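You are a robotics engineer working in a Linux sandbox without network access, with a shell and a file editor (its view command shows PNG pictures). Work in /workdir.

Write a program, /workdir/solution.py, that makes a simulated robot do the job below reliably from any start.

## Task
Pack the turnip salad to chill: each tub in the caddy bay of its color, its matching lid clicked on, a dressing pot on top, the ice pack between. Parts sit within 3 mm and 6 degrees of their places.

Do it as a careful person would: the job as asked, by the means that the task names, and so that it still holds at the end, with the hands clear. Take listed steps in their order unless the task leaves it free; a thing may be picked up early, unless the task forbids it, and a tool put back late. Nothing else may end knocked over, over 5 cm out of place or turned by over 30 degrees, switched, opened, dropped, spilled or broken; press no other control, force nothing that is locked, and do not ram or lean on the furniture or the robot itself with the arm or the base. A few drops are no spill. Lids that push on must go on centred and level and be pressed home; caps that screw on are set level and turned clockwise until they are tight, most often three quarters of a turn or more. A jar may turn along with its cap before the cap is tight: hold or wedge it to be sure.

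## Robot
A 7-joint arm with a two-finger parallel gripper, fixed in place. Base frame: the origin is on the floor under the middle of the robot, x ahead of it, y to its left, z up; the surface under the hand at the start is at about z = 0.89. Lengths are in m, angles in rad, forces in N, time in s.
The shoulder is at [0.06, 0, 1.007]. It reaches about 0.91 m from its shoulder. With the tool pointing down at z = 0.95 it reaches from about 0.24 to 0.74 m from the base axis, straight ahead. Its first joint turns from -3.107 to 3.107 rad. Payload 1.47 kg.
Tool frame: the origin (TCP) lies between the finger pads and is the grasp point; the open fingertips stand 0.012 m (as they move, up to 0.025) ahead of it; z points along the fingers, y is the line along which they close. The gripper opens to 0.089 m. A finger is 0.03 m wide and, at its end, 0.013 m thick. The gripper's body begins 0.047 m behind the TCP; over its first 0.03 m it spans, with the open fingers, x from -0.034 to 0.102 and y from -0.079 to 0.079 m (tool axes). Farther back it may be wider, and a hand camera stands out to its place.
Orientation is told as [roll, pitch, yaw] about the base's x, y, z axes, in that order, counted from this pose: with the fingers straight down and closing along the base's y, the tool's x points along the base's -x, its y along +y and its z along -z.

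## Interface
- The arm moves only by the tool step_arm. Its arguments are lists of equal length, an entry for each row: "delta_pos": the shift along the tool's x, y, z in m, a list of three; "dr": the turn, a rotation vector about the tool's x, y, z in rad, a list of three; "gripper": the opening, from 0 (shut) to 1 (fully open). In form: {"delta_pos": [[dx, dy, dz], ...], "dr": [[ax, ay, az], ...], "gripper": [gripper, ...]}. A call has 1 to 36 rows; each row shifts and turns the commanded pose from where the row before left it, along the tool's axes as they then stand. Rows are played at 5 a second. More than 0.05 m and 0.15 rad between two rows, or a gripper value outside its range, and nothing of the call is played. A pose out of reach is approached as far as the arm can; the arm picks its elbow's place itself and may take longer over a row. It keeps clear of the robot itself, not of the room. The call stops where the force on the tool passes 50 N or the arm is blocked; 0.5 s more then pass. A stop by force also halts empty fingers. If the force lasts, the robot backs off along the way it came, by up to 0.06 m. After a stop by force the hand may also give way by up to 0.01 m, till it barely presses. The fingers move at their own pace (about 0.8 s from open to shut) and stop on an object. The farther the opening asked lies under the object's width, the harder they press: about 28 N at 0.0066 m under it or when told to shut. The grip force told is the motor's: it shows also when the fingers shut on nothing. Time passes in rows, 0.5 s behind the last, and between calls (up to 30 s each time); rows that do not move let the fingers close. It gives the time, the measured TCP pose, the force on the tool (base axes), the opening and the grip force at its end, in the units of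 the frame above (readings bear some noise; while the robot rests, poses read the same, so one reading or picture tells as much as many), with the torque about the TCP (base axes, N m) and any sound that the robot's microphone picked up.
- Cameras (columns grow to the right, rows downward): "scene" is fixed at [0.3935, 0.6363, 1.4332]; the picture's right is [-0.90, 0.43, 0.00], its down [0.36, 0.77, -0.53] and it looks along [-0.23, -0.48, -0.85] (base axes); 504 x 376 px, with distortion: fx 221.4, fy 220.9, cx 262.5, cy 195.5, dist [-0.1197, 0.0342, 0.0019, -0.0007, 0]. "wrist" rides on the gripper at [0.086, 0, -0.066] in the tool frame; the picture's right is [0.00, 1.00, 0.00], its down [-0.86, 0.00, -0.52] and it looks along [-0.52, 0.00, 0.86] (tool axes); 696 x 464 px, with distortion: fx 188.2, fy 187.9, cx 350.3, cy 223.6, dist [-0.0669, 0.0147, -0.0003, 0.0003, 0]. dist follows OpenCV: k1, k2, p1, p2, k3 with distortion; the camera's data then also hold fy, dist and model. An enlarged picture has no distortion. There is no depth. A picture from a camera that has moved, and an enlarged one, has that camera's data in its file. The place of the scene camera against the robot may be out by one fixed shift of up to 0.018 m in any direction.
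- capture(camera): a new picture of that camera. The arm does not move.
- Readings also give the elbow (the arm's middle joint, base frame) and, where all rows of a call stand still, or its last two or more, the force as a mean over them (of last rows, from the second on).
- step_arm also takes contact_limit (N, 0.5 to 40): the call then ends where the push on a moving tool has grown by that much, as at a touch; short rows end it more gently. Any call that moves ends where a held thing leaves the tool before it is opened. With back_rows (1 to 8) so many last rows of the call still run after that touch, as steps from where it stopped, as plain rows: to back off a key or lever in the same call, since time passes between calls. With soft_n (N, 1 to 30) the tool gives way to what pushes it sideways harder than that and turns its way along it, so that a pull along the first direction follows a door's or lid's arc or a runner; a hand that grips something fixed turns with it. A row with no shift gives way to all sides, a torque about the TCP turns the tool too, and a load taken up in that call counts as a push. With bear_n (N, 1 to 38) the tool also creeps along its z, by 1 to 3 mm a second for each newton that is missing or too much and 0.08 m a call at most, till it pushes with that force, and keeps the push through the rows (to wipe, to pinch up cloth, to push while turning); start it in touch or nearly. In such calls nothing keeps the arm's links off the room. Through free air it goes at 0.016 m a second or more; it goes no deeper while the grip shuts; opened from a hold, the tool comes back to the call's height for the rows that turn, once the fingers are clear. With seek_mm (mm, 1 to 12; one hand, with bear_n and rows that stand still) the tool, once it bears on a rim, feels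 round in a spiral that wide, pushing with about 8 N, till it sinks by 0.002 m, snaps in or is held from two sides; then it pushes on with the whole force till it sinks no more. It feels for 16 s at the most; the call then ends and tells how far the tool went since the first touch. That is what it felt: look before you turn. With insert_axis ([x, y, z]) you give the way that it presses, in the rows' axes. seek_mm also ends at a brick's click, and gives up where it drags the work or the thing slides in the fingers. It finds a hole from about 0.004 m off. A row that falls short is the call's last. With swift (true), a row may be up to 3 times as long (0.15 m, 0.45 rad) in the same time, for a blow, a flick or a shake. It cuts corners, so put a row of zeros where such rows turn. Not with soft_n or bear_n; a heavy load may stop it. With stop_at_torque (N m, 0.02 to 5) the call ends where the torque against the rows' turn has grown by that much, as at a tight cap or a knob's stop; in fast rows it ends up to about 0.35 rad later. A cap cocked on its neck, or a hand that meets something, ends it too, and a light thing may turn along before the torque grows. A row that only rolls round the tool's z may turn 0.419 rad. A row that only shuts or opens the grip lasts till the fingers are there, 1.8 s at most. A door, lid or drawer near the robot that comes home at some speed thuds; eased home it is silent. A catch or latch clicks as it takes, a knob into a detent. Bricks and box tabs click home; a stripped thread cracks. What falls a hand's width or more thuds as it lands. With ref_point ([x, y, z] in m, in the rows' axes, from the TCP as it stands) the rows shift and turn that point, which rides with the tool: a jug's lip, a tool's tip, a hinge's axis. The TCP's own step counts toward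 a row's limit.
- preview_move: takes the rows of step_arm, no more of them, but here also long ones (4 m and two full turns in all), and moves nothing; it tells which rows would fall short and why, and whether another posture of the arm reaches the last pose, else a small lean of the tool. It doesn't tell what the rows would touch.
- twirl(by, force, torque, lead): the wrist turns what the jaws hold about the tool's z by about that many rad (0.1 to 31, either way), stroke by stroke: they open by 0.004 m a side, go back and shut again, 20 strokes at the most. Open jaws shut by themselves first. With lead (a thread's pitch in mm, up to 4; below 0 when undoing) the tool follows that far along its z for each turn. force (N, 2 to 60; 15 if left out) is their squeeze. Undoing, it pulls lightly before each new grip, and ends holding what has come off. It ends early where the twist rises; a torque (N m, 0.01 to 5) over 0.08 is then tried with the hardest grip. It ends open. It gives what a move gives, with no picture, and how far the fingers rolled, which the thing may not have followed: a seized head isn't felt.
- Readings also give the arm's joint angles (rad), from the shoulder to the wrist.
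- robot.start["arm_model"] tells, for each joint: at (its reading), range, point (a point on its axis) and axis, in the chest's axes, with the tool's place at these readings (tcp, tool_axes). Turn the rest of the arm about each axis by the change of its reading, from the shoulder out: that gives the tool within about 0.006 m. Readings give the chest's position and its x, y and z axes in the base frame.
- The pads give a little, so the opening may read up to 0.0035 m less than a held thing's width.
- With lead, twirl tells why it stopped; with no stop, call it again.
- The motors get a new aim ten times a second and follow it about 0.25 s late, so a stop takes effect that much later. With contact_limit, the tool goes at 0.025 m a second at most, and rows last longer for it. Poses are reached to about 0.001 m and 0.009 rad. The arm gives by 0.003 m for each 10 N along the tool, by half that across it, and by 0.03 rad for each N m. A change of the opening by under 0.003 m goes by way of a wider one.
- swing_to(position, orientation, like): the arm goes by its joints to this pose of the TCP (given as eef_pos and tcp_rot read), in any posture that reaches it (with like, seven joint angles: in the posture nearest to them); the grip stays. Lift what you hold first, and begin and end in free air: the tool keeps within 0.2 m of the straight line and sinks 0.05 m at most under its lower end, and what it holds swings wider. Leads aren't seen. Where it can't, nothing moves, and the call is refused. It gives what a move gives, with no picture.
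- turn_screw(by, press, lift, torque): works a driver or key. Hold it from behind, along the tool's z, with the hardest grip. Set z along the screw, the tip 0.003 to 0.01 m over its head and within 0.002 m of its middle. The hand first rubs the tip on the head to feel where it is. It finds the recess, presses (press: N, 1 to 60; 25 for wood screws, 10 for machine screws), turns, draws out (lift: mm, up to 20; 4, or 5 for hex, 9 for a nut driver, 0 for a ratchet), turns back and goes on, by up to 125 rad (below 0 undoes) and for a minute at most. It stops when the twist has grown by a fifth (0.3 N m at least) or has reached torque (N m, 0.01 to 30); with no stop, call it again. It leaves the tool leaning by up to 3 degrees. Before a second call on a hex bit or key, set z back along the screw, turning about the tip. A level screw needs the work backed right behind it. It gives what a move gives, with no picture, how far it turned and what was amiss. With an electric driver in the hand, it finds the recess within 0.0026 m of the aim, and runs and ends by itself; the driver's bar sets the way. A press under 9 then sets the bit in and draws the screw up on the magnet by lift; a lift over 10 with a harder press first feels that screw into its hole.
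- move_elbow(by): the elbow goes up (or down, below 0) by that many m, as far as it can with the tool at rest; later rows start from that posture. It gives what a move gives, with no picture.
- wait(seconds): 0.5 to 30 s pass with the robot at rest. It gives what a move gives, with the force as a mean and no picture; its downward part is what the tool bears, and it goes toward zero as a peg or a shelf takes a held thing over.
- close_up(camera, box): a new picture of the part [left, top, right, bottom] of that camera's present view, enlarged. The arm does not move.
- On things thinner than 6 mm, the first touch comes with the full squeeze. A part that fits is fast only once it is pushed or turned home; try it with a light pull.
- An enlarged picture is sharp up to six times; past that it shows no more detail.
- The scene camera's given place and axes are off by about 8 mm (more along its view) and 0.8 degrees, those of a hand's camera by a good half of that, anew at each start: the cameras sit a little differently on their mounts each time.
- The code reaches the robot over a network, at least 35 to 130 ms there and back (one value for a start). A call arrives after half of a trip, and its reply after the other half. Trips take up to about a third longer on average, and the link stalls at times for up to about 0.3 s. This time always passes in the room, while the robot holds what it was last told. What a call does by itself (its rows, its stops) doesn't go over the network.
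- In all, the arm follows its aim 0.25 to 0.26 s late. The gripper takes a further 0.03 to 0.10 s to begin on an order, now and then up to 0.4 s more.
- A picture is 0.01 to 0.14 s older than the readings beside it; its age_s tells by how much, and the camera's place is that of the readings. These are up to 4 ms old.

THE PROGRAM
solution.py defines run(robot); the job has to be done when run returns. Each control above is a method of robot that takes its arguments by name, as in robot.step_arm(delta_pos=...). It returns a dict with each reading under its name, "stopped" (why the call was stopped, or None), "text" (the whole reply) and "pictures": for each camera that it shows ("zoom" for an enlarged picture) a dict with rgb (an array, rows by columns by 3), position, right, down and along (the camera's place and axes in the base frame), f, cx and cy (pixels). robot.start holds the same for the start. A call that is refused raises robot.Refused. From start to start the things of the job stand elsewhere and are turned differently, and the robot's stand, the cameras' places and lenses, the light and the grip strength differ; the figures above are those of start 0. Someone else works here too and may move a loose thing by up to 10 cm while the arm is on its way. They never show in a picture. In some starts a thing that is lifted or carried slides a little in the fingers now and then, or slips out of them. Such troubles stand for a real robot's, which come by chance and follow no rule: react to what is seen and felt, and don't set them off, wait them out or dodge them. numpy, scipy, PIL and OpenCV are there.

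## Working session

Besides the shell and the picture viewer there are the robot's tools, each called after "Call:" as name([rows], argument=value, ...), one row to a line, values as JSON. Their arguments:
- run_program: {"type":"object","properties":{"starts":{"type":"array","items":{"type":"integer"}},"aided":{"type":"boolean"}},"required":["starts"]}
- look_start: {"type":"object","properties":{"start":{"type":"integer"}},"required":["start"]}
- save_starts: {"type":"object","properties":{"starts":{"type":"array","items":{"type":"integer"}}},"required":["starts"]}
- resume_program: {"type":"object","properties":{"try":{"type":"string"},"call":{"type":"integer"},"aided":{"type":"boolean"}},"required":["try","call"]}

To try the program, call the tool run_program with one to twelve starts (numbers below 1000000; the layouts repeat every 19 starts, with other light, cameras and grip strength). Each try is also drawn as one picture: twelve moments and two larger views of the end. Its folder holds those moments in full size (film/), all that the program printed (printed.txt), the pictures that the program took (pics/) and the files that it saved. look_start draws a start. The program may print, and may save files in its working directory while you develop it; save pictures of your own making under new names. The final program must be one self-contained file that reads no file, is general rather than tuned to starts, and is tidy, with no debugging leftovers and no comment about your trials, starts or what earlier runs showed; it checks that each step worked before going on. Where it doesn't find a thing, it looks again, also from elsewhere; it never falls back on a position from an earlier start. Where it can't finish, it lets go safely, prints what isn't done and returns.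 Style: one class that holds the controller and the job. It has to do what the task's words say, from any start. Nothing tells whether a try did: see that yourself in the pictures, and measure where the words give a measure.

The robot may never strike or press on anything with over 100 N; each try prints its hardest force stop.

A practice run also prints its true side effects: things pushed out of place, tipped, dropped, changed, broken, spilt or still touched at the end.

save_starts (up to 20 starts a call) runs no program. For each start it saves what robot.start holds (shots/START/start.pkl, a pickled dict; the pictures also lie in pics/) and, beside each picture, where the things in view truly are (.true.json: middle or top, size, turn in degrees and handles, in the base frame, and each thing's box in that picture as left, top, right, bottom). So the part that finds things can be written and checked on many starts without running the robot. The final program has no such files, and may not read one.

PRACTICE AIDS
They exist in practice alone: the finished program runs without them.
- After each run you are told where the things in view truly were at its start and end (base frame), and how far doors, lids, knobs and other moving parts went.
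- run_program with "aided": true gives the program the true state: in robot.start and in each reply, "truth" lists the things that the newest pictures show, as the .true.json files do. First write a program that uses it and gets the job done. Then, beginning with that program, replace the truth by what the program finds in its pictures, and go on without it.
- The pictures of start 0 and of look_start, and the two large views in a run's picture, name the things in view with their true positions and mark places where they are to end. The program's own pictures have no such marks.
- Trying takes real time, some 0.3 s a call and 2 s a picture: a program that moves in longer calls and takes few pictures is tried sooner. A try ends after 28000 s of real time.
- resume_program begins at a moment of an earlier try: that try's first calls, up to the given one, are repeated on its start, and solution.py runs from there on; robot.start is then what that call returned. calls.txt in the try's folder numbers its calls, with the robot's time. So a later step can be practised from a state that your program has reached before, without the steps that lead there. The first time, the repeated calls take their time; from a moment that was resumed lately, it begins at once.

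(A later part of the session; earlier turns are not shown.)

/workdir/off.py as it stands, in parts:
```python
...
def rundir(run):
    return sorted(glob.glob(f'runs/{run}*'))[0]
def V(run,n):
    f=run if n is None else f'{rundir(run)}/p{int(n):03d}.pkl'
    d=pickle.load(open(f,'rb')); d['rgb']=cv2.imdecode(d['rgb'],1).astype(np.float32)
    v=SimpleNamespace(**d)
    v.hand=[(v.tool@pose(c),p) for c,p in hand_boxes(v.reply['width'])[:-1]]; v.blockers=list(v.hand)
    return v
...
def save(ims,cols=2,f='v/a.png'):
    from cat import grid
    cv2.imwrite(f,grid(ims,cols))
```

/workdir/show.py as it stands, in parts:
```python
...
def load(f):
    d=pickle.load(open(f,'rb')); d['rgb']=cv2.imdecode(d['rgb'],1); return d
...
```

```bash
cd /workdir; head -5 runs/013_start7/calls.txt; cat > t5.py <<'E'
from off import *
for f in sorted(glob.glob(rundir(sys.argv[1])+'/p*.pkl'))[:int(sys.argv[2])]:
    v=V(f,None); r=v.reply
    print(f[-8:-4],v.why[-3:],r['eef_pos'],np.round(r['tcp_rot'],2),r['joint angles'],r['elbow'])
E
python3 t5.py 013_start7 30; python3 t5.py 013_start12 45 | cut -c1-200; python3 - <<'E'
import pickle
s=pickle.load(open('/workdir/shots/7/start.pkl','rb')); print(s['arm_model'])
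E
```

```text
1 5.5 s step_arm
2 5.5 s close_up
3 7.7 s step_arm
4 7.8 s close_up
5 11.2 s step_arm
p000 ['run', 'find_caddy', 'overlook'] [0.4654, 0.2548, 1.1031] [-0.    0.45 -2.58] [0.48, -0.344, 0.068, 2.161, 0.038, 0.869, -0.028] [0.0132, -0.0207, 1.3]
p001 ['run', 'find_caddy', 'overlook'] [0.4676, 0.2864, 1.1037] [ 0.    0.45 -2.53] [0.501, -0.274, 0.099, 2.096, 0.038, 0.871, -0.026] [0.0328, -0.0107, 1.3004]
p002 ['run', 'find_caddy', 'overlook'] [0.2055, 0.5503, 1.1024] [ 0.    0.44 -1.83] [0.815, -0.035, 0.49, 1.848, 0.021, 0.878, -0.01] [0.0677, 0.0429, 1.2998]
p003 ['run', 'find_caddy', 'overlook'] [0.6306, -0.0211, 1.1013] [-0.    0.46  3.1 ] [0.202, -0.031, -0.237, 1.859, -0.007, 0.86, 0.007] [0.1028, -0.0031, 1.2979]
p004 ['run', 'find_caddy', 'overlook'] [0.4628, 0.1873, 1.1029] [ 0.    0.45 -2.71] [0.449, -0.457, -0.01, 2.251, -0.01, 0.901, 0.017] [-0.018, -0.0358, 1.2936]
p005 ['run', 'find_caddy', 'overlook'] [0.4096, 0.4497, 1.1076] [-0.    0.45 -2.23] [0.654, -0.035, 0.25, 1.843, 0.017, 0.883, -0.012] [0.0835, 0.0351, 1.3033]
p006 ['run', 'find_caddy', 'overlook'] [0.4293, 0.294, 1.0994] [ 0.    0.45 -2.47] [0.543, -0.365, 0.112, 2.185, 0.061, 0.869, -0.049] [0.0063, -0.0239, 1.2979]
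p007 ['run', 'find_caddy', 'overlook'] [0.6046, 0.1753, 1.106] [ 0.    0.45 -2.84] [0.349, -0.024, -0.035, 1.833, -0.009, 0.885, 0.012] [0.1022, 0.014, 1.3008]
p008 ['run', 'find_caddy', 'overlook'] [-0.0203, 0.5651, 1.1026] [ 0.    0.45 -1.44] [1.007, -0.04, 0.693, 1.852, 0.03, 0.869, -0.014] [0.0477, 0.0419, 1.2997]
p009 ['run', 'find_caddy', 'overlook'] [0.5763, -0.2422, 1.0999] [0.   0.45 2.71] [0.265, -0.04, -0.689, 1.859, -0.042, 0.862, 0.024] [0.0969, -0.0256, 1.3018]
p010 ['run', 'find_caddy', 'overlook'] [0.1663, 0.3876, 1.1087] [ 0.    0.45 -1.84] [1.038, -0.623, 0.201, 2.339, 0.178, 0.97, -0.143] [-0.0124, -0.1038, 1.275]
p011 ['run', 'find_caddy', 'overlook'] [0.4616, -0.0147, 1.0974] [-0.    0.45  3.1 ] [0.293, -0.632, -0.253, 2.37, -0.232, 0.948, 0.187] [-0.0647, -0.0522, 1.2767]
p012 ['run', 'find_caddy', 'overlook'] [0.4632, 0.1852, 1.1069] [-0.    0.45 -2.71] [0.553, -0.463, -0.101, 2.243, -0.066, 0.911, 0.052] [-0.0075, -0.0474, 1.2938]
p013 ['run', 'calibrate', 'calibrate'] [0.4762, 0.2568, 0.9936] [ 0.    0.5  -2.31] [0.766, -0.248, -0.241, 2.403, 0.176, 0.506, -0.442] [0.0505, -0.0244, 1.3041]
p014 ['run', 'calibrate', 'calibrate'] [0.5696, 0.227, 1.0481] [ 0.   -0.   -0.71] [0.777, 0.3, -0.436, 1.457, 0.124, 1.41, -2.093] [0.1678, 0.0753, 1.2742]
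p015 ['run', 'calibrate', 'calibrate'] [0.4429, 0.2197, 1.0392] [-0.   -0.1  -2.31] [0.942, -0.052, -0.396, 1.869, -0.047, 1.417, -0.271] [0.0965, 0.0158, 1.3034]
p016 ['run', 'calibrate', 'calibrate'] [0.4462, 0.3483, 1.0485] [0.   0.   2.37] [1.108, 0.154, -0.41, 1.634, 0.063, 1.368, 1.459] [0.119, 0.074, 1.2879]
p017 ['run', 'calibrate', 'calibrate'] [0.4752, 0.3189, 0.9943] [0.   0.49 2.37] [1.223, 0.182, -0.401, 1.82, -0.456, 1.21, 1.78] [0.1165, 0.0869, 1.2865]
p018 ['run', 'survey', 'overlook'] [0.4745, 0.2505, 1.101] [ 0.    0.45 -2.31] [1.396, -0.445, -0.756, 2.119, -0.272, 0.922, -0.089] [0.0792, -0.0976, 1.2858]
p019 ['run', 'survey', 'overlook'] [0.2548, 0.4585, 1.0999] [-0.    0.45 -2.32] [1.508, -0.26, -0.241, 2.073, -0.311, 0.929, 0.579] [0.0712, -0.0262, 1.3005]
p020 ['run', 'survey', 'overlook'] [0.6969, 0.046, 1.1004] [ 0.    0.45 -2.32] [2.288, -0.569, -1.972, 1.374, -0.271, 1.152, -0.609] [0.2126, -0.1008, 1.2409]
p021 ['locate', 'look_at', 'picture_of'] [0.3491, 0.3963, 1.0339] [ 0.    0.04 -0.76] [2.693, -0.326, -1.59, 1.801, -0.302, 1.333, -1.21] [0.1683, 0.0039, 1.2818]
p022 ['pack', 'pick', 'picture_of'] [0.2849, 0.446, 0.9837] [-0.   -0.   -0.75] [3.011, -0.356, -1.751, 1.871, -0.374, 1.229, -1.014] [0.1759, 0.0371, 1.2806]
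p023 ['locate', 'look_at', 'picture_of'] [0.567, 0.3147, 0.9878] [ 0.    0.   -0.75] [2.941, -0.717, -1.993, 1.375, -0.649, 1.454, -1.47] [0.2729, 0.0041, 1.2148]
p024 ['check_grip', 'check_grip', 'picture_of'] [0.5017, 0.3684, 0.9843] [ 0.   -0.   -0.74] [2.983, -0.649, -1.951, 1.511, -0.609, 1.393, -1.328] [0.2596, 0.0161, 1.2295]
p025 ['locate', 'look_at', 'picture_of'] [0.567, 0.3156, 1.0392] [ 0.    0.   -0.74] [2.997, -0.707, -1.976, 1.22, -0.641, 1.59, -1.497] [0.2697, 0.0191, 1.2154]
p000 ['run', 'find_caddy', 'overlook'] [0.3657, 0.2118, 1.104] [-0.    0.45 -2.54] [0.461, -0.723, 0.103, 2.421, 0.11, 0.997, -0.091] [-0.0805, -0.0652, 1.2612]
p001 ['run', 'find_caddy', 'overlook'] [0.372, 0.2371, 1.1043] [ 0.01  0.45 -2.48] [0.482, -0.654, 0.127, 2.381, 0.117, 0.96, -0.099] [-0.0627, -0.059, 1.2691]
p002 ['run', 'find_caddy', 'overlook'] [0.1845, 0.5589, 1.1048] [ 0.    0.46 -1.79] [0.749, -0.033, 0.592, 1.845, 0.028, 0.869, -0.021] [0.0648, 0.0451, 1.3012]
p003 ['run', 'find_caddy', 'overlook'] [0.6313, 0.0027, 1.1037] [ 0.    0.45 -3.14] [0.103, -0.026, -0.098, 1.841, -0.002, 0.88, 0.0] [0.1056, 0.0013, 1.3022]
p004 ['run', 'find_caddy', 'overlook'] [0.3905, 0.4677, 1.1021] [ 0.    0.45 -2.18] [0.546, -0.023, 0.405, 1.843, 0.009, 0.873, -0.007] [0.0879, 0.0371, 1.3008]
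p005 ['run', 'find_caddy', 'overlook'] [0.4127, 0.2538, 1.1041] [-0.    0.45 -2.51] [0.459, -0.499, 0.133, 2.278, 0.103, 0.911, -0.084] [-0.0266, -0.035, 1.2888]
p006 ['run', 'calibrate', 'calibrate'] [0.379, 0.2096, 0.9988] [-0.    0.5  -2.34] [0.555, -0.665, -0.019, 2.71, 0.197, 0.623, -0.396] [-0.0585, -0.073, 1.27]
p007 ['run', 'calibrate', 'calibrate'] [0.4765, 0.1846, 1.0523] [ 0.    0.   -0.73] [0.798, -0.089, -0.363, 1.888, -0.031, 1.335, -1.965] [0.0893, 0.0015, 1.3]
p008 ['run', 'calibrate', 'calibrate'] [0.3478, 0.1745, 1.0419] [ 0.   -0.1  -2.34] [0.686, -0.403, -0.099, 2.201, -0.066, 1.442, -0.192] [0.0125, -0.045, 1.2964]
p009 ['run', 'calibrate', 'calibrate'] [0.3504, 0.3021, 1.0529] [-0.   -0.    2.35] [0.527, -0.213, 0.248, 2.014, 0.056, 1.333, 1.55] [0.0414, 0.0059, 1.3013]
p010 ['run', 'calibrate', 'calibrate'] [0.3785, 0.271, 0.9976] [0.   0.5  2.35] [0.515, -0.161, 0.415, 2.164, -0.452, 1.239, 1.895] [0.051, 0.0197, 1.3018]
p011 ['run', 'survey', 'overlook'] [0.38, 0.2053, 1.1038] [ 0.01  0.45 -2.34] [1.002, -0.735, -0.356, 2.391, -0.222, 1.007, -0.047] [-0.0141, -0.1461, 1.2574]
p012 ['run', 'survey', 'overlook'] [0.1633, 0.4136, 1.104] [-0.    0.45 -2.34] [1.101, -0.492, 0.276, 2.241, -0.126, 0.995, 0.621] [0.0084, -0.0778, 1.2901]
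p013 ['run', 'survey', 'overlook'] [0.5948, -0.0042, 1.1025] [ 0.    0.45 -2.34] [1.403, -0.326, -1.365, 1.822, 0.0, 1.063, -0.803] [0.0954, -0.0921, 1.2873]
p014 ['locate', 'look_at', 'picture_of'] [0.2078, 0.3621, 1.0378] [-0.   -0.   -0.71] [1.686, -0.326, -0.435, 2.135, -0.14, 1.314, -1.122] [0.0906, -0.0479, 1.2991]
p015 ['pack', 'pick', 'picture_of'] [0.1379, 0.4161, 0.9836] [ 0.    0.   -0.71] [1.742, -0.175, -0.337, 2.171, -0.065, 1.134, -0.99] [0.0759, 0.0023, 1.3052]
p016 ['locate', 'look_at', 'picture_of'] [0.4791, 0.2645, 0.9914] [ 0.   -0.   -0.78] [1.382, 0.103, -0.85, 1.888, 0.08, 1.185, -1.864] [0.1109, 0.0556, 1.2946]
p017 ['check_grip', 'check_grip', 'picture_of'] [0.4137, 0.3206, 0.9854] [ 0.    0.01 -0.77] [1.475, 0.016, -0.745, 1.976, 0.019, 1.152, -1.648] [0.099, 0.0404, 1.2986]
p018 ['locate', 'look_at', 'picture_of'] [0.4796, 0.2651, 1.0429] [ 0.   -0.   -0.77] [1.314, 0.079, -0.78, 1.756, 0.054, 1.33, -1.847] [0.1094, 0.0501, 1.2952]
p019 ['locate', 'look_at', 'picture_of'] [0.1837, 0.5232, 1.0382] [-0.    0.   -0.77] [1.719, 0.223, -0.438, 1.581, 0.099, 1.361, -1.098] [0.0676, 0.1137, 1.2853]
p020 ['pack', 'pick', 'picture_of'] [0.1204, 0.5833, 0.9831] [ 0.    0.   -0.78] [1.752, 0.412, -0.361, 1.48, 0.148, 1.276, -0.984] [0.0493, 0.1632, 1.2553]
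p021 ['locate', 'look_at', 'picture_of'] [0.5568, 0.1894, 1.0436] [ 0.   -0.   -0.78] [1.119, 0.264, -0.876, 1.595, 0.204, 1.377, -2.147] [0.1422, 0.0789, 1.2815]
p022 ['check_grip', 'check_grip', 'picture_of'] [0.4904, 0.2454, 0.9846] [ 0.    0.   -0.77] [1.267, 0.105, -0.782, 1.899, 0.084, 1.169, -1.92] [0.115, 0.0524, 1.2941]
p023 ['locate', 'look_at', 'picture_of'] [0.5565, 0.1892, 1.044] [ 0.   -0.   -0.77] [1.11, 0.255, -0.86, 1.6, 0.195, 1.374, -2.143] [0.1431, 0.0765, 1.2817]
p024 ['locate', 'look_at', 'picture_of'] [0.2771, 0.4275, 1.0434] [-0.   -0.04 -0.81] [1.531, 0.016, -0.419, 1.801, -0.026, 1.344, -1.216] [0.0841, 0.0535, 1.2991]
p025 ['pack', 'pick', 'picture_of'] [0.2116, 0.4899, 0.9837] [-0.  -0.  -0.8] [1.581, 0.145, -0.33, 1.826, 0.047, 1.185, -1.105] [0.0748, 0.0922, 1.2913]
p026 ['locate', 'look_at', 'picture_of'] [0.3982, 0.1801, 0.9917] [ 0.    0.   -0.77] [1.279, -0.41, -0.693, 2.274, -0.274, 1.203, -1.646] [0.0674, -0.0855, 1.2881]
p027 ['check_grip', 'check_grip', 'picture_of'] [0.3315, 0.2398, 0.9856] [-0.    0.01 -0.77] [1.323, -0.44, -0.529, 2.353, -0.225, 1.185, -1.452] [0.0658, -0.0865, 1.293]
p028 ['locate', 'look_at', 'picture_of'] [0.399, 0.181, 1.043] [-0.    0.   -0.77] [1.241, -0.408, -0.627, 2.14, -0.239, 1.347, -1.663] [0.0652, -0.0802, 1.296]
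p029 ['locate', 'look_at', 'picture_of'] [0.1164, 0.4575, 1.038] [ 0.   -0.   -0.82] [1.508, -0.061, -0.058, 1.904, -0.003, 1.3, -0.867] [0.065, 0.033, 1.3023]
p030 ['pack', 'pick', 'picture_of'] [0.0544, 0.5187, 0.9847] [ 0.    0.   -0.82] [1.562, 0.15, 0.021, 1.808, -0.003, 1.18, -0.742] [0.06, 0.0953, 1.2885]
p031 ['locate', 'look_at', 'picture_of'] [0.4774, 0.1057, 1.0405] [ 0.   -0.01 -0.77] [1.203, -0.265, -0.848, 2.005, -0.209, 1.318, -1.95] [0.0828, -0.0554, 1.2984]
p032 ['check_grip', 'check_grip', 'picture_of'] [0.4105, 0.1634, 0.9839] [-0.01  0.01 -0.77] [1.222, -0.377, -0.703, 2.272, -0.253, 1.183, -1.719] [0.0688, -0.0815, 1.2937]
p033 ['locate', 'look_at', 'picture_of'] [0.4787, 0.1043, 1.0451] [-0.01 -0.   -0.78] [1.168, -0.246, -0.822, 1.984, -0.192, 1.335, -1.958] [0.0812, -0.0506, 1.3006]
p034 ['locate', 'look_at', 'picture_of'] [0.6838, 0.0469, 0.9889] [-0.    0.1   2.58] [0.815, 0.731, -1.107, 1.351, 0.618, 1.34, 0.304] [0.2398, 0.1243, 1.2122]
p035 ['pack', 'pick', 'picture_of'] [0.7533, 0.0086, 0.954] [-0.    0.1   2.58] [0.449, 0.969, -0.942, 0.915, 0.702, 1.435, 0.312] [0.311, 0.0735, 1.1472]
p036 ['locate', 'look_at', 'picture_of'] [0.3526, 0.3761, 1.035] [0.   0.1  2.37] [2.342, 0.618, -1.74, 1.817, 0.518, 1.436, 1.272] [-0.0175, 0.1536, 1.2501]
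p037 ['check_grip', 'check_grip', 'picture_of'] [0.4116, 0.3235, 1.0034] [0.   0.1  2.37] [2.206, 0.579, -1.698, 1.909, 0.501, 1.314, 1.14] [0.01, 0.1581, 1.2571]
p038 ['locate', 'look_at', 'picture_of'] [0.354, 0.3774, 1.0376] [-0.    0.1   2.37] [2.332, 0.616, -1.735, 1.805, 0.517, 1.442, 1.272] [-0.0148, 0.1533, 1.2538]
p039 ['locate', 'look_at', 'picture_of'] [0.6087, -0.0078, 0.9917] [ 0.   -0.    2.37] [0.904, 0.497, -1.157, 1.628, 0.468, 1.332, 0.447] [0.1947, 0.0929, 1.2524]
p040 ['pack', 'pick', 'picture_of'] [0.6754, -0.0606, 0.9523] [0.   0.   2.38] [0.539, 0.742, -0.979, 1.337, 0.606, 1.372, 0.337] [0.2705, 0.0765, 1.2051]
p041 ['locate', 'look_at', 'picture_of'] [0.4267, 0.3061, 1.0432] [ 0.   -0.    2.37] [1.909, -0.007, -1.211, 1.824, -0.003, 1.325, 1.471] [0.0988, 0.0298, 1.3008]
p042 ['check_grip', 'check_grip', 'picture_of'] [0.4913, 0.247, 1.0037] [-0.01  0.    2.37] [1.679, 0.176, -1.239, 1.859, 0.18, 1.223, 1.157] [0.1038, 0.0753, 1.2929]
p043 ['locate', 'look_at', 'picture_of'] [0.4281, 0.3064, 1.0457] [ 0.   -0.    2.37] [1.843, -0.002, -1.148, 1.815, 0.0, 1.328, 1.466] [0.1008, 0.0336, 1.2993]
p044 ['locate', 'look_at', 'picture_of'] [0.5097, 0.0863, 1.0171] [-0.   -0.    2.39] [1.67, -0.363, -1.309, 1.958, -0.363, 1.299, 1.23] [0.1176, -0.0848, 1.2844]
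{'at': [0.93846, -0.07505, 0.01012, 1.43623, 0.0007, 1.78041, -2.19283], 'range': [[-3.05433, 3.05433], [-2.02458, 2.05949], [-3.05433, 3.05433], [-0.05236, 3.15905], [-3.05433, 3.05433], [-1.65806, 3.10669], [-3.05433, 3.05433]], 'point': [[0.06, 0.0, 0.0], [0.06, 0.0, 0.0], [0.047, -0.0177, 0.2922], [0.0775, 0.0248, 0.2961], [0.2633, 0.284, 0.4432], [0.2633, 0.284, 0.4432], [0.3076, 0.3458, 0.3462]], 'axis': [[0.0, 0.0, 1.0], [-0.8067, 0.591, 0.0], [-0.0443, -0.0604, 0.9972], [-0.8126, 0.5828, -0.0008], [0.57, 0.7949, 0.208], [-0.8127, 0.5827, 0.0], [0.0, 0.0, -1.0]], 'slides': [False, False, False, False, False, False, False], 'tcp': [0.3076, 0.3458, 0.1964], 'tool_axes': [[-1.0, 0.0001, 0.0], [0.0001, 1.0, 0.0], [0.0, 0.0, -1.0]]}
```

```bash
cd /workdir; grep -v "update .* True\|^packed\|discover" runs/013_start12/printed.txt | cut -c1-170; head -12 runs/013_start7/printed.txt;  head -8 runs/013_start1/printed.txt
```

```text
  calib [-3.03 -1.45 -1.52  1.7   7.53  8.14  0.2 ] (np.float64(0.06707104035793582), 19)
  p17 grip red tub d [ 0.2 -0.3 -0.4] [-0.   0.2  0. ] pitch 0.01 err [0.1 0.  0.3] yaw -0.3 truetilt 0
  lower True gap -0.1 off [-0.  -0.3 -0.1] F [0.0, -0.8, -0.1] [0.06, 0.04, 0.01] j3 -0.728 elb 1.2574
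  seated True [-0.2 -0.4  0. ] t 86.2 cpu 13
  p22 grip yellow tub d [ 0.1 -0.2  0. ] [-0.   0.2  0.1] pitch 0.0 err [-0.1 -0.5  0.9] yaw -0.1 truetilt 0
  lower True gap 0.3 off [0.  0.4 0.3] F [-0.9, 0.8, -0.7] [0.02, -0.01, -0.06] j3 -0.846 elb 1.2513
  seated True [ 0.  -0.2  0. ] t 120.1 cpu 16
  p27 grip green tub d [-0.1 -0.1  0. ] [-0.2  0.2 -0.1] pitch 0.01 err [-0.2  0.2  0.3] yaw 0.0 truetilt 0
  lower True gap 0.1 off [0.2 0.3 0.1] F [0.5, 0.1, 0.6] [-0.02, 0.02, -0.02] j3 -0.543 elb 1.2513
  seated True [ 0.1 -0.4  0. ] t 145.9 cpu 17
  p32 grip blue tub d [-0.2  0.1 -0.1] [-0.1  0.2 -0. ] pitch 0.01 err [-0.9 -0.6  0.2] yaw 0.2 truetilt 1
  lower True gap 0.0 off [0.3 0.2 0. ] F [0.5, 0.2, -0.2] [0.05, 0.01, -0.03] j3 -0.721 elb 1.2513
  seated True [-0.6 -0.6  0. ] t 180.2 cpu 20
  p37 grip red lid d [-0.  -0.1  0.1] [-0.1 -0.1  0.3] pitch 0.1 err [-0.3 -0.4 -0.1] yaw 0.2 truetilt 0
   [141 t214.0] [0.4117, 0.3244, 0.98] [-2.3, -1.4, 13.4] 0.0377 ['heard: snap']
  lower True gap 1.1 off [ 0.2 -0.1 -0.1] F [-1.2, -2.0, 6.2] [-0.04, 0.02, 0.01] j3 -1.662 elb 1.1446
  seated True [-0.2 -0.1  0. ] t 219.1 cpu 21
  p42 grip yellow lid d [-0.3  0.  -0. ] [-0.  -0.1 -0. ] pitch 0.0 err [ 0.5  0.2 -0.1] yaw -0.4 truetilt 0
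   [165 t247.8] [0.4928, 0.2473, 0.9794] [-7.6, -3.4, 17.7] 0.0378 ['heard: snap']
  lower True gap 1.0 off [ 1.   0.5 -0.1] F [-2.2, -0.9, 8.1] [-0.02, 0.09, 0.03] j3 -1.206 elb 1.1446
  seated True [-0.2 -0.6  0. ] t 253.1 cpu 24
  p47 grip green lid d [-0.1 -0.1 -0.1] [ 0.1 -0.   0. ] pitch 0.0 err [ 0.1 -0.3  0.4] yaw -0.0 truetilt 0
   [189 t279.9] [0.3342, 0.2391, 0.9793] [-3.4, -3.9, 17.6] 0.0376 ['heard: snap']
  lower True gap 1.3 off [ 0.3  0.7 -0.3] F [-2.0, -0.2, 7.3] [0.01, 0.08, -0.02] j3 -0.686 elb 1.1446
  seated True [ 0.7 -0.7  0. ] t 285.2 cpu 26
  p52 grip blue lid d [-0.2 -0.  -0. ] [ 0.  -0.   0.1] pitch -0.01 err [-0.4  0.4 -0.4] yaw -0.4 truetilt 0
   [213 t313.0] [0.4117, 0.1638, 0.9794] [-4.8, -3.0, 15.8] 0.0378 ['heard: snap']
  lower True gap 1.4 off [ 0.2  0.2 -0.1] F [-1.7, 0.3, 7.1] [0.05, 0.03, 0.04] j3 -0.855 elb 1.1446
  seated True [-0.1  0.   0. ] t 318.2 cpu 29
  p57 grip pot for the red lid d [-0.5 -0.   0.3] [ 0.  -0.5 -0. ] pitch 0.0 err [-0.6  0.2  0.4] yaw 0.0 truetilt 0
  lower True gap -0.0 off [ 0.2 -0.3 -0. ] F [-0.1, 0.9, 0.1] [0.01, -0.02, -0.02] j3 -0.925 elb 1.1446
  seated True [-0.7 -0.1  0. ] t 348.3 cpu 37
  p62 grip pot for the yellow lid d [ 0.  -0.  -0.1] [-0.  -0.4  0. ] pitch 0.0 err [0.1 0.7 0.1] yaw 0.0 truetilt 0
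  lower True gap 0.3 off [0.2 0.4 0.3] F [0.0, -0.9, 0.4] [-0.04, 0.02, -0.02] j3 -1.244 elb 1.1446
  seated True [ 0.2 -0.2  0. ] t 383.3 cpu 44
  p67 grip pot for the green lid d [-0.2  0.   0. ] [ 0.1 -0.3 -0. ] pitch 0.01 err [-0.4  0.1  0.9] yaw 0.0 truetilt 0
  lower True gap 0.5 off [0.3 0.5 0.5] F [0.8, 0.4, 0.3] [0.02, 0.03, 0.04] j3 -0.759 elb 1.1446
  seated True [ 0.1 -0.4  0. ] t 415.4 cpu 51
  p72 grip pot for the blue lid d [ 0.2 -0.1 -0.3] [ 0.  -0.3  0. ] pitch 0.0 err [-0.4  0.6  0.9] yaw 0.0 truetilt 0
  lower True gap 0.6 off [ 0.4 -0.4  0.6] F [-0.5, 0.0, 0.8] [0.0, 0.01, 0.01] j3 -0.974 elb 1.1446
  seated True [-0.8  0.   0. ] t 452.3 cpu 57
  p80 grip ice pack d [ 1.5 -0.5 -1.5] [0.1 0.9 0. ] pitch 0.0 err [-0.8  0.1  1.8] yaw 0.0 truetilt 0
  lower True gap 1.9 off [-0.3  0.2  1.9] F [-0.7, 0.3, -2.5] [-0.04, -0.05, -0.02] j3 -1.225 elb 1.1446
  seated True [0.2 0.  0. ] t 483.4 cpu 60
  p0 discover red bay [0.506 0.368 0.895] err [ 3.4 -0.  -3.9] yaw 0.5 truetilt 0
  p0 discover yellow bay [0.587 0.293 0.894] err [ 4.7  0.1 -4.7] yaw 0.5 truetilt 0
  p0 discover green bay [0.427 0.281 0.895] err [ 3.1 -1.4 -4.2] yaw 0.5 truetilt 0
  p1 discover red bay [0.506 0.367 0.895] err [ 3.7 -0.7 -4. ] yaw 0.5 truetilt 0
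  p1 discover yellow bay [0.587 0.293 0.894] err [ 4.9 -0.5 -4.8] yaw 0.5 truetilt 0
  p1 discover green bay [0.427 0.281 0.895] err [ 3.5 -2.  -3.9] yaw 0.3 truetilt 0
  p3 discover blue bay [0.506 0.204 0.899] err [ 2.8 -4.3  0.2] yaw 0.4 truetilt 0
  p4 discover yellow bay [0.587 0.293 0.894] err [ 4.3 -0.5 -5. ] yaw 0.5 truetilt 0
  p4 discover green bay [0.427 0.281 0.894] err [ 3.  -1.9 -4.5] yaw 0.5 truetilt 0
  p4 discover blue bay [0.508 0.207 0.894] err [ 4.3 -1.8 -4.5] yaw 0.6 truetilt 0
  p5 discover red bay [0.507 0.368 0.894] err [ 4.3  0.4 -4.6] yaw 0.5 truetilt 0
  p5 discover green bay [0.429 0.285 0.899] err [5.6 2.  0.2] yaw 0.8 truetilt 0
  p0 discover red bay [0.437 0.43  0.899] err [10.   4.4  0.2] yaw 0.1 truetilt 0
  p0 discover yellow bay [0.52  0.358 0.899] err [10.7  4.2  0.2] yaw 0.1 truetilt 0
  p0 discover green bay [0.36  0.342 0.897] err [ 9.   3.8 -2.4] yaw -0.0 truetilt 0
  p0 discover blue bay [0.443 0.27  0.899] err [10.1  3.7  0.2] yaw -0.1 truetilt 0
  calib [ -2.33   5.89   1.83 -10.56  -4.59  -3.81  -0.33] (np.float64(0.054341216577195615), 14)
  p6 discover green lid [0.605 0.136 0.89 ] err [ 2.3 -2.5 -4. ] yaw -0.4 truetilt 0
  p6 discover pot for the red lid [0.367 0.534 0.89 ] err [-0.5  2.9 -4.3] yaw 0.0 truetilt 0
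  p6 discover pot for the yellow lid [0.302 0.465 0.894] err [ 0.   0.6 -0.3] yaw 0.0 truetilt 0
```

```bash
cd /workdir; cat > show2.py <<'E'
import sys
from off import *
scale,cols=float(sys.argv[1]),int(sys.argv[2]); ims=[]
for a in sys.argv[3:]:
    run,ns=a.split(':')
    for n in ns.split(','):
        v=V(run,int(n)); im=cv2.resize(v.rgb[...,::-1].astype(np.uint8),None,fx=scale,fy=scale,interpolation=cv2.INTER_AREA)
        cv2.putText(im,f"{run}:{n} {v.why[-2]}",(5,15),0,0.45,(255,0,255),1); ims.append(im)
save(ims,cols)
E
python3 show2.py 0.66 3 013_start7:0,4,5 013_start12:0,1,5 013_start1:1,2,3 013_start10:0,7,8
```

```text
(no output)
```

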